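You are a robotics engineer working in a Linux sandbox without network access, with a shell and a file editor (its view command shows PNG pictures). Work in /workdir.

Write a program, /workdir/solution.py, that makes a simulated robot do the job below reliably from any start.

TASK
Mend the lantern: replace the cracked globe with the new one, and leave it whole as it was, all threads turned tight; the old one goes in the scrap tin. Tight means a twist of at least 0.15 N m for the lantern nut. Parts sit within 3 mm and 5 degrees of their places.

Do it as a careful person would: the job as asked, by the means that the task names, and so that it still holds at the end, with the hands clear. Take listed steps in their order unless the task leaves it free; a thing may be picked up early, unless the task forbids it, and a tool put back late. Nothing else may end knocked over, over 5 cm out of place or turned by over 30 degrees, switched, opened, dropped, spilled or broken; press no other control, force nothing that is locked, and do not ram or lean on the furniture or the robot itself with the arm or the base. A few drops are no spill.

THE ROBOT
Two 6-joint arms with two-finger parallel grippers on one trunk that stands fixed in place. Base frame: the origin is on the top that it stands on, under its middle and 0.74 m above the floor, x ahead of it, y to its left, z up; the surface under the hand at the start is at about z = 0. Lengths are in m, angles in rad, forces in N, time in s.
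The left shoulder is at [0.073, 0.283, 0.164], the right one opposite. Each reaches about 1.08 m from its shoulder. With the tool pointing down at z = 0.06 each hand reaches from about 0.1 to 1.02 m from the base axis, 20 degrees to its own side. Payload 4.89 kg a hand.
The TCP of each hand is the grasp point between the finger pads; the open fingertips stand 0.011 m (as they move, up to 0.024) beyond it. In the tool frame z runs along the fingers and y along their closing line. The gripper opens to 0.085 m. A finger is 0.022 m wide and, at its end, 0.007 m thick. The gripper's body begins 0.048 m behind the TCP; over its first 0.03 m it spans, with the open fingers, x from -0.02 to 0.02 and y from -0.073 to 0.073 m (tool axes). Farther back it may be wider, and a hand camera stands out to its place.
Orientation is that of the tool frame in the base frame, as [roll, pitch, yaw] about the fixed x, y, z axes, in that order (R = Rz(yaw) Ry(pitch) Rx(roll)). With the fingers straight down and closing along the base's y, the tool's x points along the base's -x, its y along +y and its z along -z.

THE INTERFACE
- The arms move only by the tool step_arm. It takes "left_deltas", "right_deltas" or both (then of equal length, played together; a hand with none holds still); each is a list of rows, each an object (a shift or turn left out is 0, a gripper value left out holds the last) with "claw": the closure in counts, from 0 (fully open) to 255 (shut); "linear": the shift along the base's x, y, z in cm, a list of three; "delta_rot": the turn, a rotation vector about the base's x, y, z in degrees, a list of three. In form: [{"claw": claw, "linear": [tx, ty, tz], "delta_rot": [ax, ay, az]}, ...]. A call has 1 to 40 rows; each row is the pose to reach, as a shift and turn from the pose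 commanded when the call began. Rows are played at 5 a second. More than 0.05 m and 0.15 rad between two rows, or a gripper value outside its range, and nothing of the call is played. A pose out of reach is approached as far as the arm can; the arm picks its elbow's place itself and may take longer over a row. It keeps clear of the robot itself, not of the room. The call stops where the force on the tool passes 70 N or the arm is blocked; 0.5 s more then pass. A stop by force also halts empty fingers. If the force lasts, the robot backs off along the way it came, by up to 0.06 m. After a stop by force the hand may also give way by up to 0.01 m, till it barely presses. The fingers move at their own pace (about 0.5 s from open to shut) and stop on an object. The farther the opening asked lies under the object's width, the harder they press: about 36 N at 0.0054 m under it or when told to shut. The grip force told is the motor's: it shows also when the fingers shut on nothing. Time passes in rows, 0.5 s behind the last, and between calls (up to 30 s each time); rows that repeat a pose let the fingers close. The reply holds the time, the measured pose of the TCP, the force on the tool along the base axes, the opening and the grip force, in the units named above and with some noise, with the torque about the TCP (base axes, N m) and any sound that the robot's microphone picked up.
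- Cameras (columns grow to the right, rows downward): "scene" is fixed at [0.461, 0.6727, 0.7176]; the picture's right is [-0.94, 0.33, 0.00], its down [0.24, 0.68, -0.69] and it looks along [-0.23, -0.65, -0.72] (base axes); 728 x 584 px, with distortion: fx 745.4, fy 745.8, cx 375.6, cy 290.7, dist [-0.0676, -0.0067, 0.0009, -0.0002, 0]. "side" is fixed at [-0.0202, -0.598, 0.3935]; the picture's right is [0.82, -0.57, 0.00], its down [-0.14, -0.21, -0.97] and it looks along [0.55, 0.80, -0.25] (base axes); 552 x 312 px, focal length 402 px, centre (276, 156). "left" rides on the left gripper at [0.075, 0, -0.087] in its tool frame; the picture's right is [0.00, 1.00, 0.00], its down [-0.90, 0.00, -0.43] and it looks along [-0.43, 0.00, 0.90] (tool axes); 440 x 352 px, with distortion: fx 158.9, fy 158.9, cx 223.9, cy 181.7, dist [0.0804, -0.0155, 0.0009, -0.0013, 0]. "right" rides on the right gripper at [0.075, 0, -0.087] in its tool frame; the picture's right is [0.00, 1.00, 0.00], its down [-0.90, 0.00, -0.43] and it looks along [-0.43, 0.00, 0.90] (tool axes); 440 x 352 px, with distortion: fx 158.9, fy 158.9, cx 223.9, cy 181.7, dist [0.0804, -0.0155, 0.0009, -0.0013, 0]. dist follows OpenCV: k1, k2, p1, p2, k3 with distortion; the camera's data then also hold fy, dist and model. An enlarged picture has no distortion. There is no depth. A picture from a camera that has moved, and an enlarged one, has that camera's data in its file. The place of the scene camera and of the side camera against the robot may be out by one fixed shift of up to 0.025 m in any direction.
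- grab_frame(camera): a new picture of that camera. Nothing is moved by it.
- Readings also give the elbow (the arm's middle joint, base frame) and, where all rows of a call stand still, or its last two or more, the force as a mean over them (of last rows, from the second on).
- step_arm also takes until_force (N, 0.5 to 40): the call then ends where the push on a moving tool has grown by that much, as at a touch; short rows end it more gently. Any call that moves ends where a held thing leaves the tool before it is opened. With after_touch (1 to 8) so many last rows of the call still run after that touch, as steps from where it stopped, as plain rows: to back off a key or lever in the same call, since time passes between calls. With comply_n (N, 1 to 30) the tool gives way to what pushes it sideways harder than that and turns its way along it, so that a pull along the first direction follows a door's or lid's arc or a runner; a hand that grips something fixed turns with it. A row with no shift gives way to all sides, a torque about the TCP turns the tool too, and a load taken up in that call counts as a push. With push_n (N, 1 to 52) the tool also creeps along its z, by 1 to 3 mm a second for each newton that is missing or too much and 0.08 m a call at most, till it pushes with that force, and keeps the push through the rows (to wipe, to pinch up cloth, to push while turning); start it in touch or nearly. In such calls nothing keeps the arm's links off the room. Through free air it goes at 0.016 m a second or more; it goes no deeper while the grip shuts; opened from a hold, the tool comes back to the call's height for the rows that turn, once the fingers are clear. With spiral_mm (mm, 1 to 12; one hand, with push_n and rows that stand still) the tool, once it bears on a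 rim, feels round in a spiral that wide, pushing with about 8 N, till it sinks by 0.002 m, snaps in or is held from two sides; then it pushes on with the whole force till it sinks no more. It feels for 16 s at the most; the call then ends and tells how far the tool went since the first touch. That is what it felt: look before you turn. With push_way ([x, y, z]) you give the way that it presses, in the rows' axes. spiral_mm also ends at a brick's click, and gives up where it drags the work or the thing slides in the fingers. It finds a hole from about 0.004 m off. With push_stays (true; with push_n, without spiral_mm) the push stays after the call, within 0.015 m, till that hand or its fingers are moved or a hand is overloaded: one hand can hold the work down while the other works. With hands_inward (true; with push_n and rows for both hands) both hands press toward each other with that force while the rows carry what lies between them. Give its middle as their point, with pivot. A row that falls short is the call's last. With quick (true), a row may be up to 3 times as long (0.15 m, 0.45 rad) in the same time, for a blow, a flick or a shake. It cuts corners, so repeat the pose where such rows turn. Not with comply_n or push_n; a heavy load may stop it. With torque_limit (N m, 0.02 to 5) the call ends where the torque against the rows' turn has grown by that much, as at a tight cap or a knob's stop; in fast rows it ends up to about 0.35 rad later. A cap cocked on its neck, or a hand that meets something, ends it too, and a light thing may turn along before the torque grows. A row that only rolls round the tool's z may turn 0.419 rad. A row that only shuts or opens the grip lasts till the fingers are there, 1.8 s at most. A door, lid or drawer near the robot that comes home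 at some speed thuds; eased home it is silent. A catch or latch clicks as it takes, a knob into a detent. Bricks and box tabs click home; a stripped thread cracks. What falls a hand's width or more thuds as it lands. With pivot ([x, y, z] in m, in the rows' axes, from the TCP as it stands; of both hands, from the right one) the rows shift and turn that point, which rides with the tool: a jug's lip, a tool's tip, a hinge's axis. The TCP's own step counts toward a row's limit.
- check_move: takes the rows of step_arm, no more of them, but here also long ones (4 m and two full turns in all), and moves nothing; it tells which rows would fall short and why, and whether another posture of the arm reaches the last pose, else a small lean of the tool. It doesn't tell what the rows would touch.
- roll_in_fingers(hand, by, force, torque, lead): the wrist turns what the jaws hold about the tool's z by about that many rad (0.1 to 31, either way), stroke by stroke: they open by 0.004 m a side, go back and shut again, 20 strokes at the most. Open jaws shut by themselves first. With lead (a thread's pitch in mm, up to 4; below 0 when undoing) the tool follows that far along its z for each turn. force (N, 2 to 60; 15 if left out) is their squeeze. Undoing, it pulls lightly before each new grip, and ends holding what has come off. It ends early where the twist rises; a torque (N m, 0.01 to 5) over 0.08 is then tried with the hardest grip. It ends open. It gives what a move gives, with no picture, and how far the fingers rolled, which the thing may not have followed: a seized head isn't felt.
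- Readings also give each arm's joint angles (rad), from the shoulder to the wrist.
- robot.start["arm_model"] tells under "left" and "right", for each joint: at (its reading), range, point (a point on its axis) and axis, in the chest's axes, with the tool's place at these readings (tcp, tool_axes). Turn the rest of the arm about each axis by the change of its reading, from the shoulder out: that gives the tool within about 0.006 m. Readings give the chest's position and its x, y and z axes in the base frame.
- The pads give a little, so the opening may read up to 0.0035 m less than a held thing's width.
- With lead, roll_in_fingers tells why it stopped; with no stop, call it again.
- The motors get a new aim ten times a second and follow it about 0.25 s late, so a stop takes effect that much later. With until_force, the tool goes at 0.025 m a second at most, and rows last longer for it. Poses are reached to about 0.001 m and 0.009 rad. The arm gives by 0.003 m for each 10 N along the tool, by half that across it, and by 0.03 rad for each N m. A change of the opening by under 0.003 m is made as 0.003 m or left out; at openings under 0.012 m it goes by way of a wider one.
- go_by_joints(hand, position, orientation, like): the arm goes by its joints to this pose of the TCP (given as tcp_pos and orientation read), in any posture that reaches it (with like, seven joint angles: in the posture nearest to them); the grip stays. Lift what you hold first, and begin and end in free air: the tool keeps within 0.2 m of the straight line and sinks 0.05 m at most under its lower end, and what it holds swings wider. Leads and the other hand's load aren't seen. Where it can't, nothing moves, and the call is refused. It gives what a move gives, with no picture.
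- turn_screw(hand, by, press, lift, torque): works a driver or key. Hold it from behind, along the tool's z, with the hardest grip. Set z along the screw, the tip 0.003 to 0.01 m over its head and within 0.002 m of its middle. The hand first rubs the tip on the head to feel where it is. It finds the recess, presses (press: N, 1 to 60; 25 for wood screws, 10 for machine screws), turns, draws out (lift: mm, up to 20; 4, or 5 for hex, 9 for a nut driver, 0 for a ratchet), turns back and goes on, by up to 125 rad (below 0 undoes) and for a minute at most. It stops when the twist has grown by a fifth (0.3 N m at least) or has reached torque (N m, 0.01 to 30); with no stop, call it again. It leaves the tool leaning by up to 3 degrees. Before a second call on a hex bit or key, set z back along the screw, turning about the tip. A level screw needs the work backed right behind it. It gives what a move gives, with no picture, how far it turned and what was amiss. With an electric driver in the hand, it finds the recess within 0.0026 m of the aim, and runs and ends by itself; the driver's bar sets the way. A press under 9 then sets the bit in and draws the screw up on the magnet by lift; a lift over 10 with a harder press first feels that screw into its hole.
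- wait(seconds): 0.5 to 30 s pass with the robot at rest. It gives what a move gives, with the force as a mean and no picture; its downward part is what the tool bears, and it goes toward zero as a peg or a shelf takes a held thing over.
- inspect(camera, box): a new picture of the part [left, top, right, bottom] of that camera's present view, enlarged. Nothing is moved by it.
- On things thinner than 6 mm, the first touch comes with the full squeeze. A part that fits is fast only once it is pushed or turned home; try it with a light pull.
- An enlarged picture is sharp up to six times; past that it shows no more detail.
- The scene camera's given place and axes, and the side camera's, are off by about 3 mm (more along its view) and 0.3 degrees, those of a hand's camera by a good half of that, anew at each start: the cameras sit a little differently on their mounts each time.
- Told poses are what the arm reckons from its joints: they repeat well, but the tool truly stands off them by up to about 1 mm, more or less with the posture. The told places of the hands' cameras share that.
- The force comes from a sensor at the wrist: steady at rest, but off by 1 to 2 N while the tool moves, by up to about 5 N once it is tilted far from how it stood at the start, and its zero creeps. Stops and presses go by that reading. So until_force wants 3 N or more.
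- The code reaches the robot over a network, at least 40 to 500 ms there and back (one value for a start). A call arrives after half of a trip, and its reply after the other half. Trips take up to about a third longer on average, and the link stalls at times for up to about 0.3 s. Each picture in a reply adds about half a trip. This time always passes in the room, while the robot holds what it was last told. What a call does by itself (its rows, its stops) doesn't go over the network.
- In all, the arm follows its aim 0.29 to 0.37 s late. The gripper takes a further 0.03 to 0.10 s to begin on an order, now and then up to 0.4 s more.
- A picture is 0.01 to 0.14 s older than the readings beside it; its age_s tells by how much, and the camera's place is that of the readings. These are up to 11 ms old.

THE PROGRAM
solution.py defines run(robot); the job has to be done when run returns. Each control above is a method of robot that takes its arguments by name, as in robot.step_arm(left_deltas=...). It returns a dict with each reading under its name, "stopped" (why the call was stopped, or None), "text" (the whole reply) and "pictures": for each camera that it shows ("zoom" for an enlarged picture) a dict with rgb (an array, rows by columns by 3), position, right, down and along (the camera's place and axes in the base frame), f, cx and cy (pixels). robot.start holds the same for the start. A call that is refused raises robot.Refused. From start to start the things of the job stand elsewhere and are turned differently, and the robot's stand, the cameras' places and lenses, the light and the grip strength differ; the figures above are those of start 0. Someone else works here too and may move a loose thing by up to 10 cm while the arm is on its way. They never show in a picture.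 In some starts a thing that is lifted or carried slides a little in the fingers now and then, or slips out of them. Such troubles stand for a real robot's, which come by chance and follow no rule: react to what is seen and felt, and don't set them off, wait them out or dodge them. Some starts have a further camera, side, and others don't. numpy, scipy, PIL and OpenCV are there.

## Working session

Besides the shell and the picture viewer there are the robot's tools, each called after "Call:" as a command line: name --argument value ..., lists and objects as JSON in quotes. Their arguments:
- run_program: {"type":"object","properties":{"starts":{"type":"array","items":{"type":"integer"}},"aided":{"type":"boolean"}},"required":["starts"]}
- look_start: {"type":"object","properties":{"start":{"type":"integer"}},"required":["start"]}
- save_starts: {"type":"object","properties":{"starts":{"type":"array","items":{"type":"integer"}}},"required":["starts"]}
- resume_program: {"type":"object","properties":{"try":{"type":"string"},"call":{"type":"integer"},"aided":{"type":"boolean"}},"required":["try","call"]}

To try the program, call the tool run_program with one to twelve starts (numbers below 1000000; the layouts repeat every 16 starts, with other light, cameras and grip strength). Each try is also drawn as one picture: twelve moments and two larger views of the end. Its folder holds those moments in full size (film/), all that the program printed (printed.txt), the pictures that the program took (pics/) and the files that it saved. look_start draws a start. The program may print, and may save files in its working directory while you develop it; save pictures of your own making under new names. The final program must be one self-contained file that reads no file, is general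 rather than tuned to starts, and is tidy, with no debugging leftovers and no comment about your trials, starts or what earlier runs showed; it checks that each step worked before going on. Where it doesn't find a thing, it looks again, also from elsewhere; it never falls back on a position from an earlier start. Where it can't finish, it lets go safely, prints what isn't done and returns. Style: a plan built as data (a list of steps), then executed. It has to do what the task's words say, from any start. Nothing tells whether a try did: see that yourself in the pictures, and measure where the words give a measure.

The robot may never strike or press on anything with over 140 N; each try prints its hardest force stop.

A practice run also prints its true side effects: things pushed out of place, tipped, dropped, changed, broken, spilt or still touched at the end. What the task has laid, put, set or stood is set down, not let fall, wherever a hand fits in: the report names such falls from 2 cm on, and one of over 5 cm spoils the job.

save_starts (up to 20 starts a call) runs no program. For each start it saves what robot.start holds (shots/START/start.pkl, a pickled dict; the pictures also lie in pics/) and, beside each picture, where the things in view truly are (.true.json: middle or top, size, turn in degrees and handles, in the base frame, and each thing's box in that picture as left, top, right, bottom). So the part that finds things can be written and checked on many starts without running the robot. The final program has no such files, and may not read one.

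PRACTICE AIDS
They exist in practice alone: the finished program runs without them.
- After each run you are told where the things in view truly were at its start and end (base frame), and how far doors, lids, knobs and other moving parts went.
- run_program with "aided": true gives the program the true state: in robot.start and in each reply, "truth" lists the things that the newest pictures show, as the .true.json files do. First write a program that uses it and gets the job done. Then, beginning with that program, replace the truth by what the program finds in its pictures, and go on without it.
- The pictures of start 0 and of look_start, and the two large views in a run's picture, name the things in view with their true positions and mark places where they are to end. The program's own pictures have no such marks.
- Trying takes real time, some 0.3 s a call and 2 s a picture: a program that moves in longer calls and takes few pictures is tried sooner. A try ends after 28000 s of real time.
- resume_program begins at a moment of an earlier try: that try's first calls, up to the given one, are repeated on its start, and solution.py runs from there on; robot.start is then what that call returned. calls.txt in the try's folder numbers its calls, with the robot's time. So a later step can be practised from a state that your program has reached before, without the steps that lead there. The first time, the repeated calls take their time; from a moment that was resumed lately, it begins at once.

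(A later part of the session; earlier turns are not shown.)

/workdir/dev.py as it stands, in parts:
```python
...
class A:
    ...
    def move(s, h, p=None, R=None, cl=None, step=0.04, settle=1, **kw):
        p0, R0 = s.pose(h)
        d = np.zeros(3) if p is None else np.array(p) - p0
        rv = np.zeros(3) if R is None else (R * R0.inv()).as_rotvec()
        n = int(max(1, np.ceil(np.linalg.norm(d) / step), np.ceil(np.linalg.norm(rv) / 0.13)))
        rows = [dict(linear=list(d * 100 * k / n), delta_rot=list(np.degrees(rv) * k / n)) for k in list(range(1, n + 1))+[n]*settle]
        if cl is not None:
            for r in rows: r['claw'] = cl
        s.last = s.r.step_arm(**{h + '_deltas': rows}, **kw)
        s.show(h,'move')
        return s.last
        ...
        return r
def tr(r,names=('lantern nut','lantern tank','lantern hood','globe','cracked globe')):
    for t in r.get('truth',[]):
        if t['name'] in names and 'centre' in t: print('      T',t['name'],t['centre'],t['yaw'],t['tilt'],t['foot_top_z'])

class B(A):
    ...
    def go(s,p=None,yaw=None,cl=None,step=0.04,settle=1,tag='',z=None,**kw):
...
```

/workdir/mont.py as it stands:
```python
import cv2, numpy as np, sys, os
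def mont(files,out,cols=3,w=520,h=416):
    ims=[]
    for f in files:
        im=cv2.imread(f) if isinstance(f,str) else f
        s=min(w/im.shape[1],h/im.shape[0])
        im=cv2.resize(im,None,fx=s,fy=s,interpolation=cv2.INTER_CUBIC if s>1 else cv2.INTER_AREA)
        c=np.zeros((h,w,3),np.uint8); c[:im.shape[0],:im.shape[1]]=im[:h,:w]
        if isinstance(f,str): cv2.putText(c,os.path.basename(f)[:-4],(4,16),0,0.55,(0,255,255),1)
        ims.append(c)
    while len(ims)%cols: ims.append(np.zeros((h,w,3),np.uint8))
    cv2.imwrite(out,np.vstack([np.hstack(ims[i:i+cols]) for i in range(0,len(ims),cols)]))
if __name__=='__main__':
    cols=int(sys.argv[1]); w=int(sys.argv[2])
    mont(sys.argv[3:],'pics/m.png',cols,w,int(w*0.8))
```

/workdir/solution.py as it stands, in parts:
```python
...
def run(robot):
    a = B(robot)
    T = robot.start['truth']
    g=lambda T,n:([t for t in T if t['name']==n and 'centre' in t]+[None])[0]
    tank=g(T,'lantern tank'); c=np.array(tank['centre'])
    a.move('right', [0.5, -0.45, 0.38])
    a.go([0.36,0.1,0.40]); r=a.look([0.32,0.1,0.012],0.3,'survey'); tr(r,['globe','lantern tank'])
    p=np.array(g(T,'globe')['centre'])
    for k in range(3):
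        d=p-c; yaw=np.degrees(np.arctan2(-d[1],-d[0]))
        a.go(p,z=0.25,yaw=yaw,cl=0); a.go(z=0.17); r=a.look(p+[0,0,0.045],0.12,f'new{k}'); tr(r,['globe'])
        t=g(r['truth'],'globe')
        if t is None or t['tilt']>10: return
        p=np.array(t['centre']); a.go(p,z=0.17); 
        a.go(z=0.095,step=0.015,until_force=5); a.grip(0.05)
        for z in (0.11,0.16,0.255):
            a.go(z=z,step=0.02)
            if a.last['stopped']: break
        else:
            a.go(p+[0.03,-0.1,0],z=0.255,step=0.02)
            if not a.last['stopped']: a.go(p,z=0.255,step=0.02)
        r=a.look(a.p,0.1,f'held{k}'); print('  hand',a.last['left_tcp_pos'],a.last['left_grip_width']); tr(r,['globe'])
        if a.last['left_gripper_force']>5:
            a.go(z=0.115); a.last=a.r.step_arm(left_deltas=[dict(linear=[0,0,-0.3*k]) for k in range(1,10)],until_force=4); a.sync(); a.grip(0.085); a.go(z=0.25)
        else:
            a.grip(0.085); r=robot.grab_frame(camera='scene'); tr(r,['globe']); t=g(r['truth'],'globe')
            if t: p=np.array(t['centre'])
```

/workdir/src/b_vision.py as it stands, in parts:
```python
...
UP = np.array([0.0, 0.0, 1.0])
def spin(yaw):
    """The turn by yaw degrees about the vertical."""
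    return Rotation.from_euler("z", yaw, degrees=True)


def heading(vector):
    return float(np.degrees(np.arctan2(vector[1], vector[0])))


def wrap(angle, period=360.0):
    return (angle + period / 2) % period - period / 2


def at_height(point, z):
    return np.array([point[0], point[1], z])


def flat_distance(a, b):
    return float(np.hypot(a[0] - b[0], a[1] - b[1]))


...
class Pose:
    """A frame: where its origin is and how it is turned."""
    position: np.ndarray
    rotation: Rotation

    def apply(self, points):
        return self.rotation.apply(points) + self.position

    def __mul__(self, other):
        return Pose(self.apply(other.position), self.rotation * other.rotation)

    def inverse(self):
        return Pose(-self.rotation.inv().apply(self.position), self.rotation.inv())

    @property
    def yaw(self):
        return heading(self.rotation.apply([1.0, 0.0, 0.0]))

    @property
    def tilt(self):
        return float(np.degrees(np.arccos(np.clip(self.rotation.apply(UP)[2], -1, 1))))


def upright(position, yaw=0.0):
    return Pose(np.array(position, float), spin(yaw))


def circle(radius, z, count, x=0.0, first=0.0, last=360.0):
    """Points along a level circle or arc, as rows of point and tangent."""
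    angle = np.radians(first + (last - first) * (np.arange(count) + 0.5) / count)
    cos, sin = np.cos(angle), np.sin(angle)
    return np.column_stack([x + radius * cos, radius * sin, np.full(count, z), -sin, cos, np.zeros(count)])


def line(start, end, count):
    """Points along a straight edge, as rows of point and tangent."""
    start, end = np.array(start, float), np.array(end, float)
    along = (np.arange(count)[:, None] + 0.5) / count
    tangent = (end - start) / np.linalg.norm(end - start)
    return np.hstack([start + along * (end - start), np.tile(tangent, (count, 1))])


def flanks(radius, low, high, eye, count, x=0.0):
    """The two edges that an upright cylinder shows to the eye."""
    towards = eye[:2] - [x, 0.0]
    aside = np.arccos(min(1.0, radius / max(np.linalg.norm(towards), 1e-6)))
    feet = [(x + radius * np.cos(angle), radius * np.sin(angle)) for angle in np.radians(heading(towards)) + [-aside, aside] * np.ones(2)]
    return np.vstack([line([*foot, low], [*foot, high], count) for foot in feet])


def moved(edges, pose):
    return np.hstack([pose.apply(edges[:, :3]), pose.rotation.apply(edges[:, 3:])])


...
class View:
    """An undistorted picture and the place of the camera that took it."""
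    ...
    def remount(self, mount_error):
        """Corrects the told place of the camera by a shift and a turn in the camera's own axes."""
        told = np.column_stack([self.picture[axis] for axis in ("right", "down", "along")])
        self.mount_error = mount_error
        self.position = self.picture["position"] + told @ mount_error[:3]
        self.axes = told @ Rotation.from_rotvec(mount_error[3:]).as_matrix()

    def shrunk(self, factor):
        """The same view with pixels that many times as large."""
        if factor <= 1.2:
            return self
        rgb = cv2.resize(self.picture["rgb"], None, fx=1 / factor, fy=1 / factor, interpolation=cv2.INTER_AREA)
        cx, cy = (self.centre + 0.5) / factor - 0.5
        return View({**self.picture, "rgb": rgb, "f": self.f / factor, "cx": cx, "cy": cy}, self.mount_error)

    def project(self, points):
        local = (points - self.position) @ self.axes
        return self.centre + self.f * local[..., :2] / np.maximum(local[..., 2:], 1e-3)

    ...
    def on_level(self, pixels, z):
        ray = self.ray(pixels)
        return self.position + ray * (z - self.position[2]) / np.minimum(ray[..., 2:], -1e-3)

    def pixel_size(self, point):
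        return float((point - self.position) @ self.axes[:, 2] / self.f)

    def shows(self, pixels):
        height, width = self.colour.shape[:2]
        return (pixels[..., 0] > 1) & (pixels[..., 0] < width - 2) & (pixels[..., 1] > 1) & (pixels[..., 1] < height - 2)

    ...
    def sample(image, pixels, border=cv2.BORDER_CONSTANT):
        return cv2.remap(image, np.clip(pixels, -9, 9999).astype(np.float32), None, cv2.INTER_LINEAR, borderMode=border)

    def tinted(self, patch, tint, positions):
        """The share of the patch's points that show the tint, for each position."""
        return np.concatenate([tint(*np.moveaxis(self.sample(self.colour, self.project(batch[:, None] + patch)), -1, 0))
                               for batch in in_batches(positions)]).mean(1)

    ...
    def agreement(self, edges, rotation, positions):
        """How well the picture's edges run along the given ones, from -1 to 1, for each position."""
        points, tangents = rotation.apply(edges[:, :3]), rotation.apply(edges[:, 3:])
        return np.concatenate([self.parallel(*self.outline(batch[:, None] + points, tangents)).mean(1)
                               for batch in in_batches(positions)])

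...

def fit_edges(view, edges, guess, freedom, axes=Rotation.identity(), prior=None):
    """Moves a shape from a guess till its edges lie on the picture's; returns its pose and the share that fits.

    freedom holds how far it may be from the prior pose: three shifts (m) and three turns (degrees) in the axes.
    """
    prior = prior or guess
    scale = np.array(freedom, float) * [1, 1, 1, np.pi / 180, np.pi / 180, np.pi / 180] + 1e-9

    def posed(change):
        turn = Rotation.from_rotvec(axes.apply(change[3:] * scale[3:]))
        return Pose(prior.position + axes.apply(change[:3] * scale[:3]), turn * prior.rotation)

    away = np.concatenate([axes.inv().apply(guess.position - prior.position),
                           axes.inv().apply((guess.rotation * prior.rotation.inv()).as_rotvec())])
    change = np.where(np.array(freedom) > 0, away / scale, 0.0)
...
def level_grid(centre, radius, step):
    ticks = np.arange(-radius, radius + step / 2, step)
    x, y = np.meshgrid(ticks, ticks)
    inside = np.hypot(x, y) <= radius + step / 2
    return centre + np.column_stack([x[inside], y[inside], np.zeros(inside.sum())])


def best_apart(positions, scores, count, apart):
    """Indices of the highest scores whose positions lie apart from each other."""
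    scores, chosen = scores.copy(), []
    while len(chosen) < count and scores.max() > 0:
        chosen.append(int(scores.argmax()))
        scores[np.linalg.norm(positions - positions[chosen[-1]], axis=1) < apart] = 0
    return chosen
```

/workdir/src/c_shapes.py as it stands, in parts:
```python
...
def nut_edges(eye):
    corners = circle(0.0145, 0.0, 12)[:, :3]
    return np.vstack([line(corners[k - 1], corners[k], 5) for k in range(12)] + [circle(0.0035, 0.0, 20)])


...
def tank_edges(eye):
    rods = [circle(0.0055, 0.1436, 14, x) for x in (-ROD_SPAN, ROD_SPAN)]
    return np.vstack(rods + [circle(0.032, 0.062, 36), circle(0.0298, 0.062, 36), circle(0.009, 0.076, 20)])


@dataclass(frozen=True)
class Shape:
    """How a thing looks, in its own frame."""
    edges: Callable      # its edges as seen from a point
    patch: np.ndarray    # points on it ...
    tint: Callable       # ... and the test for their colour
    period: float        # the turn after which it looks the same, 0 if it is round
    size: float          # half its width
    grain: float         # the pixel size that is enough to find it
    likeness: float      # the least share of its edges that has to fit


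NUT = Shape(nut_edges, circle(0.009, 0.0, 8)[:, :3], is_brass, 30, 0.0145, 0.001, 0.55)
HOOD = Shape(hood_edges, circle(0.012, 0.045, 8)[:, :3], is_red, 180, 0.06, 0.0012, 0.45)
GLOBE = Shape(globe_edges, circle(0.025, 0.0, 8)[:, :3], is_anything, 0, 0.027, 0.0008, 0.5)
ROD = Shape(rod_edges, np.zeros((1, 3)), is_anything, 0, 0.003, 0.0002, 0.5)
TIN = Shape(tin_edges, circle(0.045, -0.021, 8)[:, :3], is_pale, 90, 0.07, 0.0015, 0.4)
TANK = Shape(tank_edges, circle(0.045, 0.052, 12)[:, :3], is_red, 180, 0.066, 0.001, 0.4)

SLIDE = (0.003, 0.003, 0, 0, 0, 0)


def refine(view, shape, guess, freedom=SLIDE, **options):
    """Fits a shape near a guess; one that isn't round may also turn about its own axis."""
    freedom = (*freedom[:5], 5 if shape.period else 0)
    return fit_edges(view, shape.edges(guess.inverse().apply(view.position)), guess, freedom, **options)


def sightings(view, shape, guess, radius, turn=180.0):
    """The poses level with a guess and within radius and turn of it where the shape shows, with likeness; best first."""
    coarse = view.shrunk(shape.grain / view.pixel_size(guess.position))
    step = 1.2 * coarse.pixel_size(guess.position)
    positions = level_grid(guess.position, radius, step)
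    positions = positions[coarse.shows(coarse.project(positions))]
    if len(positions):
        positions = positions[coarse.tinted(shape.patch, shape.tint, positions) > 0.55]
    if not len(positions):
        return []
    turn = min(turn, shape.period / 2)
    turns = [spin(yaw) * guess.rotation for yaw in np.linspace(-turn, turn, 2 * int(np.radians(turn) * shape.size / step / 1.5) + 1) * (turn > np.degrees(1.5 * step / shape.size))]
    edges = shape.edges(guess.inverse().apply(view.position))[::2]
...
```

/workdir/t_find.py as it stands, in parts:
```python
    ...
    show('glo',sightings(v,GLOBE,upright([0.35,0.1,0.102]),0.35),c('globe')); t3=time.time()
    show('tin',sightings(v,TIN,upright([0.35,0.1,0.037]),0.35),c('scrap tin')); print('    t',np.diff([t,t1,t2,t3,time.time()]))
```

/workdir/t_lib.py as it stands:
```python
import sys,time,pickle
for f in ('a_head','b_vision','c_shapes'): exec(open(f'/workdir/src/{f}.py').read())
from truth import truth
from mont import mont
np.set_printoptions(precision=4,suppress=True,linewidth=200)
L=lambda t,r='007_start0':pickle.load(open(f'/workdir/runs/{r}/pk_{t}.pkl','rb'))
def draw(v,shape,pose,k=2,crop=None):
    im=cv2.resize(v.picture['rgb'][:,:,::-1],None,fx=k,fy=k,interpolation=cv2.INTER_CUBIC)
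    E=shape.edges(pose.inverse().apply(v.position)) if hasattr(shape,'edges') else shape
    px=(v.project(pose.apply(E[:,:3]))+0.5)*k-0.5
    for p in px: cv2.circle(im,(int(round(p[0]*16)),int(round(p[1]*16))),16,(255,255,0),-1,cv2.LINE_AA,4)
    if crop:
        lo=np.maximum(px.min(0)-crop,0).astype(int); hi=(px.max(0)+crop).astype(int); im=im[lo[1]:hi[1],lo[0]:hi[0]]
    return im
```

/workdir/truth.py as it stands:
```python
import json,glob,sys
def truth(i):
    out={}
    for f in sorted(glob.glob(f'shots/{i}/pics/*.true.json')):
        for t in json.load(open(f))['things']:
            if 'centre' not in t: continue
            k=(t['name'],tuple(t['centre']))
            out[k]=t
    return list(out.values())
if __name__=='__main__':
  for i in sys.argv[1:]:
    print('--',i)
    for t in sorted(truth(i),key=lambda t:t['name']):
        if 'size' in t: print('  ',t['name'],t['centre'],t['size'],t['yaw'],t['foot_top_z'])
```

View /workdir/pics/m.png

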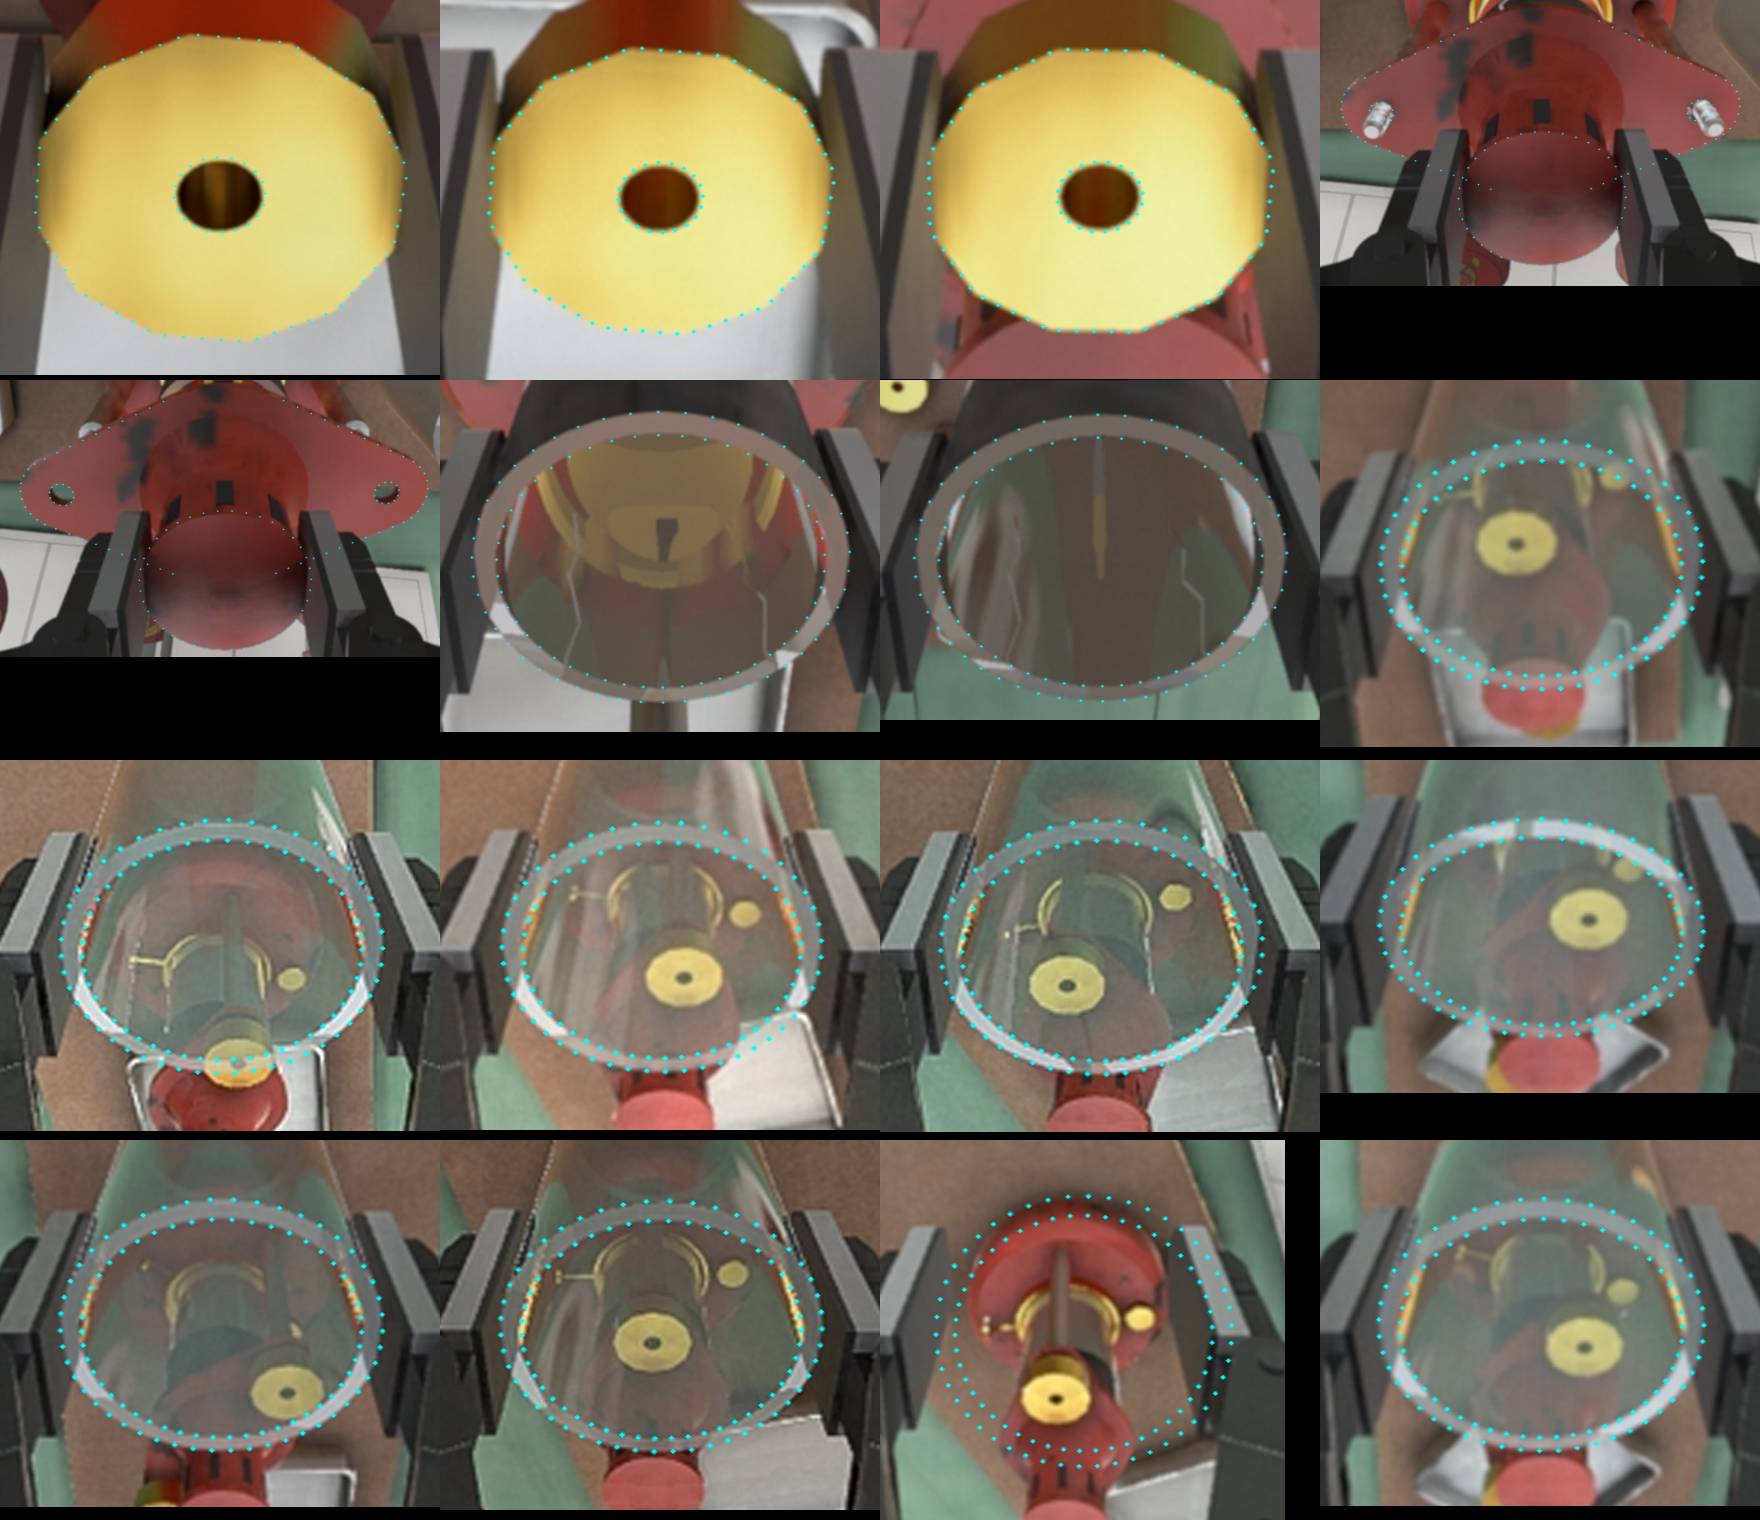

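```bash
cd /workdir && cat > src/a_head.py <<'E'
"""Mends the lantern with one hand and the camera on it.

The nuts and the hood come off and wait on the work board, the cracked globe goes into the scrap tin, the new
one onto the tank, and the hood and the nuts go back. PLAN, at the end, lists the steps. Lengths are in metres,
angles in degrees, forces in newtons and twists in newton metres.
"""
from dataclasses import dataclass, replace
from typing import Callable

import cv2
import numpy as np
from scipy.optimize import least_squares
from scipy.spatial.transform import Rotation

BOARD_TOP = 0.012
TIN_FLOOR = 0.016
TIN_RIM = 0.037
ROD_SPAN = 0.048        # from the lantern's axis to each rod
ROD_TIP = 0.160
NUT_TIGHT = 0.163       # height of a nut's top when it is screwed home ...
NUT_LOOSE = 0.1695      # ... and when it rests on the start of the thread
HOOD_SEAT = 0.1476      # height of the top of the hood's plate
GLOBE_SEAT = 0.142      # height of the globe's upper rim
TIGHT = 0.15
TWIST = 0.24            # what the nuts are tightened to
CARRY_HEIGHT = 0.255    # with the hand here, all that it carries clears the lantern
SURVEY_HEIGHT = 0.38
WORK_AREA = ((0.36, 0.1), (0.36, 0.28), (0.36, -0.1), (0.28, 0.18), (0.44, 0.0))
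FAINT_EDGE = 3.0
TRIES = 6


class Setback(Exception):
    """Something went otherwise than planned; the step may be tried again."""


E
python3 - <<'E'
s=open('/workdir/src/b_vision.py').read()
s=s.replace('''    @property
    def yaw(self):''','''    def raised(self, height):
        return Pose(self.position + height * UP, self.rotation)

    @property
    def yaw(self):''')
s=s.replace('''    aside = np.arccos(min(1.0, radius / max(np.linalg.norm(towards), 1e-6)))
    feet = [(x + radius * np.cos(angle), radius * np.sin(angle)) for angle in np.radians(heading(towards)) + [-aside, aside] * np.ones(2)]
    return np.vstack([line([*foot, low], [*foot, high], count) for foot in feet])
''','''    feet = [spin(heading(eye) + aside).apply([radius, 0.0, 0.0]) for aside in (-90, 90)]
    return np.vstack([line(foot + low * UP, foot + high * UP, count) for foot in feet])
''').replace('''def flanks(radius, low, high, eye, count, x=0.0):
    """The two edges that an upright cylinder shows to the eye."""
    towards = eye[:2] - [x, 0.0]
''','''def flanks(radius, low, high, eye, count):
    """The two edges that a thin upright cylinder shows to the eye."""
''')
open('/workdir/src/b_vision.py','w').write(s)
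s=open('/workdir/src/c_shapes.py').read()
s=s.replace("circle(0.0035, 0.0, 20)","circle(0.0033, 0.0, 20)")
s=s[:s.index('@dataclass(frozen=True)\nclass Shape')]+'''@dataclass(frozen=True)
class Shape:
    """How a thing looks and what room it takes, in its own frame."""
    edges: Callable      # its edges as seen from a point
    patch: np.ndarray    # points on it ...
    tint: Callable       # ... and the test for their colour
    period: float        # the turn after which it looks the same, 0 if it is round
    size: float          # half its width
    grain: float         # the pixel size that is enough to find it
    likeness: float      # the least share of its edges that has to fit
    depth: float = 0.0   # from its origin down to its foot
    bulk: tuple = ()     # upright cylinders that enclose it: x, y, radius, top


NUT = Shape(nut_edges, circle(0.009, 0.0, 8), is_brass, period=30, size=0.0145, grain=0.001, likeness=0.5,
            depth=0.016, bulk=((0, 0, 0.015, 0),))
HOOD = Shape(hood_edges, circle(0.012, 0.045, 8), is_red, period=180, size=0.06, grain=0.0012, likeness=0.4,
             depth=0.004, bulk=((0, 0, 0.033, 0.049), (-0.04, 0, 0.02, 0), (0.04, 0, 0.02, 0)))
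GLOBE = Shape(globe_edges, circle(0.025, 0.0, 8), is_anything, period=0, size=0.027, grain=0.0008, likeness=0.52,
              depth=0.09, bulk=((0, 0, 0.027, 0),))
TIN = Shape(tin_edges, circle(0.055, -0.021, 12), is_pale, period=90, size=0.07, grain=0.0015, likeness=0.35,
            depth=0.025, bulk=((0, 0, 0.07, 0), *((x, y, 0.035, 0) for x in (-0.04, 0.04) for y in (-0.04, 0.04))))
TANK = Shape(tank_edges, circle(0.045, 0.052, 12), is_red, period=180, size=0.066, grain=0.0012, likeness=0.4,
             depth=-BOARD_TOP, bulk=((0, 0, 0.066, 0.062), (0, 0, 0.035, 0.196),
                                     (-ROD_SPAN, 0, 0.016, 0.17), (ROD_SPAN, 0, 0.016, 0.17)))
ROD = Shape(rod_edges, circle(0.0, 0.0, 1), is_anything, period=0, size=0.003, grain=0.0002, likeness=0.45)

ACROSS = (0.003, 0.003, 0, 0, 0)
ANY_HEIGHT = (0.003, 0.003, 0.004, 0, 0)


def refine(view, shape, guess, freedom=ACROSS, **options):
    """Fits a shape near a guess, first coarsely; one that isn't round may also turn about its own axis."""
    edges = shape.edges(guess.inverse().apply(view.position))
    freedom = (*freedom, 5 if shape.period else 0)
    coarse = view.shrunk(shape.grain / view.pixel_size(guess.position))
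    pose, _ = fit_edges(coarse, edges, guess, freedom, guess, **options)
    return fit_edges(view, edges, pose, freedom, guess, **options)


def sightings(view, shape, guess, radius, turn=180.0, allowed=None, count=5):
    """Poses level with a guess, within radius and turn of it, where the shape may be, each with its likeness."""
    coarse = view.shrunk(shape.grain / view.pixel_size(guess.position))
    step = 1.2 * coarse.pixel_size(guess.position)
    positions = level_grid(guess.position, radius, step)
    for test in (allowed, lambda points: coarse.shows(coarse.project(points)),
                 lambda points: coarse.tinted(shape.patch[:, :3], shape.tint, points) > 0.55):
        if test and len(positions):
            positions = positions[test(positions)]
    if not len(positions):
        return []
    yaw_step = np.degrees(1.5 * step / shape.size)
    each_way = round(min(turn, shape.period / 2) / yaw_step)
    rotations = [spin(k * yaw_step) * guess.rotation for k in range(-each_way, each_way + 1)]
    edges = shape.edges(guess.inverse().apply(view.position))[::2]
    scores = np.array([coarse.agreement(edges, rotation, positions) for rotation in rotations])
    found = [refine(view, shape, Pose(positions[best], rotations[scores[:, best].argmax()]))
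             for best in best_apart(positions, scores.max(0), count, 3 * step)]
    return sorted(found, key=lambda sighting: -sighting[1])


class Board:
    """The rectangle of the work board, found as the colour that lies round the lantern."""

    def __init__(self, views, lantern):
        ring = at_height(lantern, BOARD_TOP) + circle(0.08, 0.0, 60)[:, :3]
        wood = np.median(views[0].sample(views[0].colour, views[0].project(ring)[None])[0], axis=0)
        points = []
        for view in views:
            hue = view.colour / (view.colour.sum(2, keepdims=True) + 1)
            alike = (np.abs(hue - wood / wood.sum()).sum(2) < 0.07) & (view.colour.sum(2) > 0.5 * wood.sum())
            alike = cv2.morphologyEx(alike.astype(np.uint8), cv2.MORPH_OPEN, np.ones((5, 5), np.uint8))
            _, labels, stats, _ = cv2.connectedComponentsWithStats(alike)
            large = np.flatnonzero(stats[:, cv2.CC_STAT_AREA] > 0.02 * alike.size)
            points.append(view.on_level(np.argwhere(np.isin(labels, large) & (alike > 0))[:, ::-1], BOARD_TOP))
        points = np.vstack(points)[:, :2]
        if not len(points):
            raise Setback("the work board isn't in sight")
        middle, sides, yaw = cv2.minAreaRect(points.astype(np.float32))
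        self.pose = upright(at_height(middle, BOARD_TOP), wrap(yaw, 90))
        self.half = np.array(sides if abs(wrap(yaw, 180)) < 45 else sides[::-1]) / 2

    def inside_by(self, points):
        return (self.half - np.abs(self.pose.inverse().apply(points)[..., :2])).min(-1)

    def behind_by(self, points):
        """How far points lie behind the far edge, where the leaflet stands."""
        return self.pose.inverse().apply(points)[..., 0] - self.half[0]
'''
open('/workdir/src/c_shapes.py','w').write(s)
s=open('/workdir/src/b_vision.py').read()
s=s.replace("def fit_edges(view, edges, guess, freedom, axes=Rotation.identity(), prior=None):","def fit_edges(view, edges, guess, freedom, prior, axes=Rotation.identity()):").replace("    prior = prior or guess\n","")
open('/workdir/src/b_vision.py','w').write(s)
E
cat > src/d_hand.py <<'E'


# ---------------------------------------------------------------- the hand

FINGERS_DOWN = Rotation.from_euler("y", 180, degrees=True)
FULL_OPENING = 0.085
LIGHT_TOUCH = 4.0


def claw(opening):
    return int(round(255 * (1 - opening / FULL_OPENING)))


def hand_bulk(opening):
    """Upright cylinders that enclose the hand, in its frame: x, y, radius, bottom."""
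    fingers = [(0, side * (opening / 2 + out), radius, bottom)
               for side in (-1, 1) for out, radius, bottom in ((0.004, 0.012, -0.024), (0.015, 0.02, 0.01))]
    return fingers + [(0, 0, 0.05, 0.045), (-0.082, 0, 0.032, 0.068), (0.045, 0, 0.035, 0.09)]


class Hand:
    """One arm with its gripper and camera. Its pose is upright when the fingers point down and close along y."""

    def __init__(self, robot, side):
        self.robot, self.side, self.reading = robot, side, robot.start
        self.lens = robot.start["pictures"][side]
        axes = np.column_stack([self.lens[axis] for axis in ("right", "down", "along")])
        self.camera = self.pose.inverse() * Pose(self.lens["position"], Rotation.from_matrix(axes))
        self.mount_error = np.zeros(6)

    def read(self, name):
        return self.reading[f"{self.side}_{name}"]

    @property
    def pose(self):
        return Pose(np.array(self.read("tcp_pos")), Rotation.from_euler("xyz", self.read("orientation")) * FINGERS_DOWN)

    def way_to(self, goal):
        """The shift in cm and the turn in degrees that lead to a pose."""
        pose = self.pose
        return 100 * (goal.position - pose.position), (goal.rotation * pose.rotation.inv()).as_rotvec(degrees=True)

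    def play(self, rows, **options):
        """Plays rows; tells whether a force or torque limit among the options ended them."""
        self.reading = self.robot.step_arm(**{f"{self.side}_deltas": rows}, **options)
        stopped = self.reading["stopped"]
        if stopped and (not options or "left the tool" in stopped):
            raise Setback(stopped.split(";")[0])
        return bool(stopped)

    def move(self, goal, pace=0.03, **options):
        shift, turn = self.way_to(goal)
        count = int(min(38, max(np.linalg.norm(shift) / (100 * pace), np.linalg.norm(turn) / 7))) + 1
        shares = [*np.arange(1, count + 1) / count, 1.0]
        return self.play([{"linear": list(share * shift), "delta_rot": list(share * turn)} for share in shares], **options)

    def feel(self, goal, pace=0.005):
        """Moves gently; tells whether it touched something on the way."""
        return self.move(goal, pace, until_force=LIGHT_TOUCH)

    def settle(self, goal):
        """Corrects the last fractions of a millimetre."""
        for _ in range(4):
            shift, turn = self.way_to(goal)
            if np.linalg.norm(shift[:2]) < 0.03 and abs(shift[2]) < 0.07 and np.linalg.norm(turn) < 0.5:
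                return
            self.move(goal)

    def rise(self, height=CARRY_HEIGHT):
        pose = self.pose
        if pose.position[2] < height - 0.002:
            self.move(Pose(at_height(pose.position, height), pose.rotation), pace=0.015)

    def travel(self, goal):
        """Goes over everything to a pose in free air."""
        if flat_distance(self.pose.position, goal.position) > 0.03 or np.linalg.norm(self.way_to(goal)[1]) > 20:
            self.rise()
            self.move(Pose(at_height(goal.position, max(CARRY_HEIGHT, goal.position[2])), goal.rotation))
        if np.linalg.norm(goal.position - self.pose.position) > 0.002:
            self.move(goal, pace=0.02)

    def reaches(self, goal):
        poses = (Pose(at_height(goal.position, CARRY_HEIGHT), goal.rotation), goal)
        rows = [{"linear": list(shift), "delta_rot": list(turn)} for shift, turn in map(self.way_to, poses)]
        return "hand would fall short" not in self.robot.check_move(**{f"{self.side}_deltas": rows})["text"]

    def grip(self, opening):
        self.play([{"claw": claw(opening)}] * 2)

    def holds(self, width):
        return self.read("gripper_force") > 6 and abs(self.read("grip_width") - width) < 0.005

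    def look(self, point, half):
        """An enlarged view of what lies within half of a point."""
        x, y, z = (self.pose * self.camera).inverse().apply(point)
        aside = np.array([x, y]) / max(z, 0.02)
        size = np.array(self.lens["rgb"].shape[1::-1])
        bulge = 1 + self.lens.get("dist", [0])[0] * min(aside @ aside, 2)
        middle = np.clip([self.lens["cx"], self.lens["cy"]] + self.lens["f"] * aside * bulge, 20, size - 20)
        reach = max(30, half * self.lens["f"] / max(z, 0.02)) * size / size[1]
        box = [*np.maximum(middle - reach, 0), *np.minimum(middle + reach, size)]
        reply = self.robot.inspect(camera=self.side, box=[int(edge) for edge in box])
        return View(reply["pictures"]["zoom"], self.mount_error)
E
cat > src/e_job.py <<'E'


# ---------------------------------------------------------------- the job

ON_BOARD, ON_LANTERN, IN_TIN, IN_HAND = "on the board", "on the lantern", "in the tin", "in the hand"
HOVER = 0.055
STROKE = 92.0
FREE_YAWS = np.arange(-120, 31, 15)


@dataclass(frozen=True)
class Grip:
    """How a part is handled."""
    rise: float      # of the hand over the part's origin
    turn: float      # of the hand against the rods' line
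    width: float
    opening: float
    squeeze: float   # the opening that is asked for to hold it
    entry: float     # how far it sinks into its seat after the first possible touch


NUT_GRIP = Grip(rise=0.0145, turn=0, width=0.028, opening=0.038, squeeze=0.022, entry=0.0065)
HOOD_GRIP = Grip(rise=0.0475, turn=90, width=0.0375, opening=0.056, squeeze=0.03, entry=0.0165)
GLOBE_GRIP = Grip(rise=-0.007, turn=0, width=0.054, opening=0.085, squeeze=0.05, entry=0.01)


@dataclass(eq=False)
class Thing:
    name: str
    shape: Shape
    place: str
    grip: Grip = None
    seat: Pose = None   # in the lantern's frame
    pose: Pose = None


def easy_yaw(yaw):
    """Of a yaw and its opposite, the one in the middle of the wrist's range."""
    return wrap(yaw + 45, 180) - 45


class Job:
    def __init__(self, robot):
        self.hand, self.spare_hand = Hand(robot, "left"), Hand(robot, "right")
        self.lantern, self.tin = Thing("lantern", TANK, ON_BOARD), Thing("scrap tin", TIN, ON_BOARD)
        self.parts = {part.name: part for part in (
            Thing("first nut", NUT, ON_LANTERN, NUT_GRIP, upright([ROD_SPAN, 0, NUT_TIGHT])),
            Thing("second nut", NUT, ON_LANTERN, NUT_GRIP, upright([-ROD_SPAN, 0, NUT_TIGHT])),
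            Thing("hood", HOOD, ON_LANTERN, HOOD_GRIP, upright([0, 0, HOOD_SEAT])),
            Thing("cracked globe", GLOBE, ON_LANTERN, GLOBE_GRIP, upright([0, 0, GLOBE_SEAT])),
            Thing("new globe", GLOBE, ON_BOARD, GLOBE_GRIP, upright([0, 0, GLOBE_SEAT])))}
        self.nuts = [part for part in self.parts.values() if part.shape is NUT]
        self.board = self.held = self.in_hand = None

    # ------------------------------------------------------------ where things are

    def standing(self, besides):
        """The things that stand by themselves, as far as they have been found."""
        return [thing for thing in (self.lantern, self.tin, *self.parts.values())
                if thing.place in (ON_BOARD, IN_TIN) and thing.pose and thing is not besides]

    def mounted(self):
        return [part for part in self.parts.values() if part.place == ON_LANTERN]

    def shape_of(self, thing):
        """A thing's shape; the lantern's is that of what is uppermost on it."""
        if thing is not self.lantern:
            return thing.shape
        hooded = self.parts["hood"].place == ON_LANTERN
        edges = [] if hooded else [tank_edges(UP)]
        for part in self.mounted():
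            if part.shape is NUT:
                edges.append(moved(circle(0.0142, 0.0, 40), part.seat))
            elif part.shape is HOOD or not hooded:
                edges.append(moved(part.shape.edges(UP), part.seat))
        patch = moved(HOOD.patch, self.parts["hood"].seat) if hooded else TANK.patch
        return replace(TANK, edges=lambda eye: np.vstack(edges), patch=patch)

    def note(self, thing, pose):
        thing.pose = pose
        if thing is self.lantern:
            thing.pose = upright(pose.position, easy_yaw(pose.yaw))
            for part in self.mounted():
                part.pose = thing.pose * part.seat

    def vacant(self, thing, points):
        """Which of the points a loose thing could stand on."""
        free = self.board.behind_by(points) < 0.01
        for other in self.standing(thing):
            if other is self.lantern or other.shape is thing.shape:
                free &= np.linalg.norm((points - other.pose.position)[:, :2], axis=1) > other.shape.size
        return free

    def spot(self, thing, view, radius=0.012, turn=10.0):
        """Notes a thing's pose if the view shows it near where it is believed to be."""
        shape = self.shape_of(thing)
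        allowed = (lambda points: self.vacant(thing, points)) if self.board and thing.place == ON_BOARD else None
        for pose, likeness in sightings(view, shape, thing.pose, radius, 180 if shape is NUT else turn, allowed)[:1]:
            if likeness > shape.likeness:
                self.note(thing, pose)
                return True
        return False

    def look_at(self, thing, margin=0.02):
        point = self.parts["hood"].seat.position[2] * 0.8 * UP if thing is self.lantern else 0
        return self.hand.look(thing.pose.position + point, thing.shape.size + margin)

    def overview(self, point, yaw=0.0, half=0.25):
        """A wide view of the board round a point."""
        ahead = spin(yaw).apply([0.0, 0.0, 0.0])
        self.hand.travel(upright(at_height(point, SURVEY_HEIGHT) + ahead, yaw))
        return self.hand.look(at_height(point, 0.06), half)

    def search(self, thing):
        """Finds a thing that isn't where it was believed to be."""
        thing = self.lantern if thing.place == ON_LANTERN else thing
        last = thing.pose.position
        for point, yaw, radius in [(last, 0, 0.13), (last, -90, 0.13)] + [(point, 0, 0.6) for point in WORK_AREA]:
            if self.spot(thing, self.overview(point, yaw, 0.2), radius, 180):
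                return
        raise Setback(f"the {thing.name} isn't in sight")

    def room(self, cylinders, positions, yaw, besides):
        """How clear of all else the cylinders (x, y, radius, bottom) stay when their frame is at each position."""
        least = np.full(len(positions), np.inf)
        for x, y, radius, bottom in cylinders:
            foot = positions + spin(yaw).apply([x, y, bottom])
            least = np.minimum(least, 0.025 + 0.4 * foot[:, 2] - radius - self.board.behind_by(foot))
            for other in self.standing(besides):
                for other_x, other_y, other_radius, top in other.shape.bulk:
                    away = foot - other.pose.apply([other_x, other_y, top])
                    aside = np.linalg.norm(away[:, :2], axis=1) - radius - other_radius
                    least = np.minimum(least, np.maximum(aside, away[:, 2]))
        return least

    def first_reachable(self, choices):
        """Of (merit, position, yaw), the best hand pose that has room and is within reach."""
        for merit, position, yaw in sorted(choices, key=lambda choice: -choice[0])[:60]:
            if self.hand.reaches(upright(position, yaw)):
                return upright(position, yaw)
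        raise Setback("the hand finds no room")

    def roomy_pose(self, part, position):
        """The hand's pose at a position, turned so that it keeps clear of all but the part."""
        yaws = [easy_yaw(part.pose.yaw + part.grip.turn)] if part.shape is HOOD else FREE_YAWS
        rooms = [self.room(hand_bulk(part.grip.opening), position[None], yaw, part)[0] for yaw in yaws]
        return self.first_reachable([(min(room, 0.03) - 2e-5 * abs(yaw + 45), position, yaw)
                                     for room, yaw in zip(rooms, yaws) if room > -0.004])

    def carried_bulk(self, part):
        drop = -part.grip.rise - part.shape.depth
        return [(*spin(-part.grip.turn).apply([x, y, 0])[:2], radius, drop) for x, y, radius, _ in part.shape.bulk]

    def parking_pose(self, part):
        """The hand's pose for setting a part down on a free place of the board."""
        carried = self.carried_bulk(part)
        spots = level_grid(at_height(self.board.pose.position, BOARD_TOP + part.shape.depth + part.grip.rise), 0.34, 0.02)
        choices = []
        for yaw in FREE_YAWS[::2]:
            margin = np.min([self.board.inside_by(spots + spin(yaw).apply([x, y, 0])) - radius
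                             for x, y, radius, _ in carried], axis=0)
            room = self.room(hand_bulk(part.grip.opening) + carried, spots, yaw, part)
            merit = (np.minimum(room, 0.035) + 0.5 * np.minimum(margin, 0.03) - 2e-5 * abs(yaw - self.hand.pose.yaw)
                     - 0.03 * np.linalg.norm(spots - self.lantern.pose.position, axis=1))
            fit = (room > 0.008) & (margin > 0.006)
            choices += [(value, spot, yaw) for value, spot in zip(merit[fit], spots[fit])]
        return self.first_reachable(choices)

    # ------------------------------------------------------------ getting ready

    def survey(self):
        """Finds the lantern, the board, the new globe and the tin."""
        for hand in (self.spare_hand, self.hand):
            hand.rise(SURVEY_HEIGHT)
        self.spare_hand.move(upright([0.5, -0.45, SURVEY_HEIGHT]))
        self.board, views = None, []
        for thing in (self.lantern, self.parts["new globe"], self.tin):
            thing.pose = None
        for point in WORK_AREA:
            self.lantern.pose = upright(at_height(point, 0.0))
            if self.spot(self.lantern, self.overview(point), 0.25, 180):
                break
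        else:
            raise Setback("the lantern isn't in sight")
        middle = self.lantern.pose.position
        views = [self.overview(middle + [0.03, aside, 0]) for aside in (0.14, -0.18)]
        self.board = Board(views, middle)
        for thing in (self.parts["new globe"], self.tin):
            thing.pose = upright(self.board.pose.position + thing.shape.depth * UP)
            found = [sighting for view in views for sighting in
                     sightings(view, thing.shape, thing.pose, 0.36, 180, lambda points: self.vacant(thing, points))]
            pose, likeness = max(found, key=lambda sighting: sighting[1], default=(None, 0))
            if likeness > thing.shape.likeness:
                thing.pose = pose
            else:
                self.search(thing)

    def calibrate(self):
        """Finds how the camera really sits on the hand, from the nuts as seen from all round."""
        seen = []
        for yaw, height in ((0, 0.3), (90, 0.24), (45, 0.3), (-30, 0.24), (-75, 0.3), (-125, 0.24)):
            goal = upright(at_height(self.lantern.pose.position, height), yaw)
            if not self.hand.reaches(goal):
                continue
            self.hand.move(goal)
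            view = self.hand.look(at_height(goal.position, NUT_TIGHT), 0.07)
            seen += [(view, number, view.project(nut.pose.position))
                     for number, nut in enumerate(self.nuts) if self.spot(nut, view)]

        def misfit(unknown):
            for view, _, _ in seen:
                view.remount(unknown[:6])
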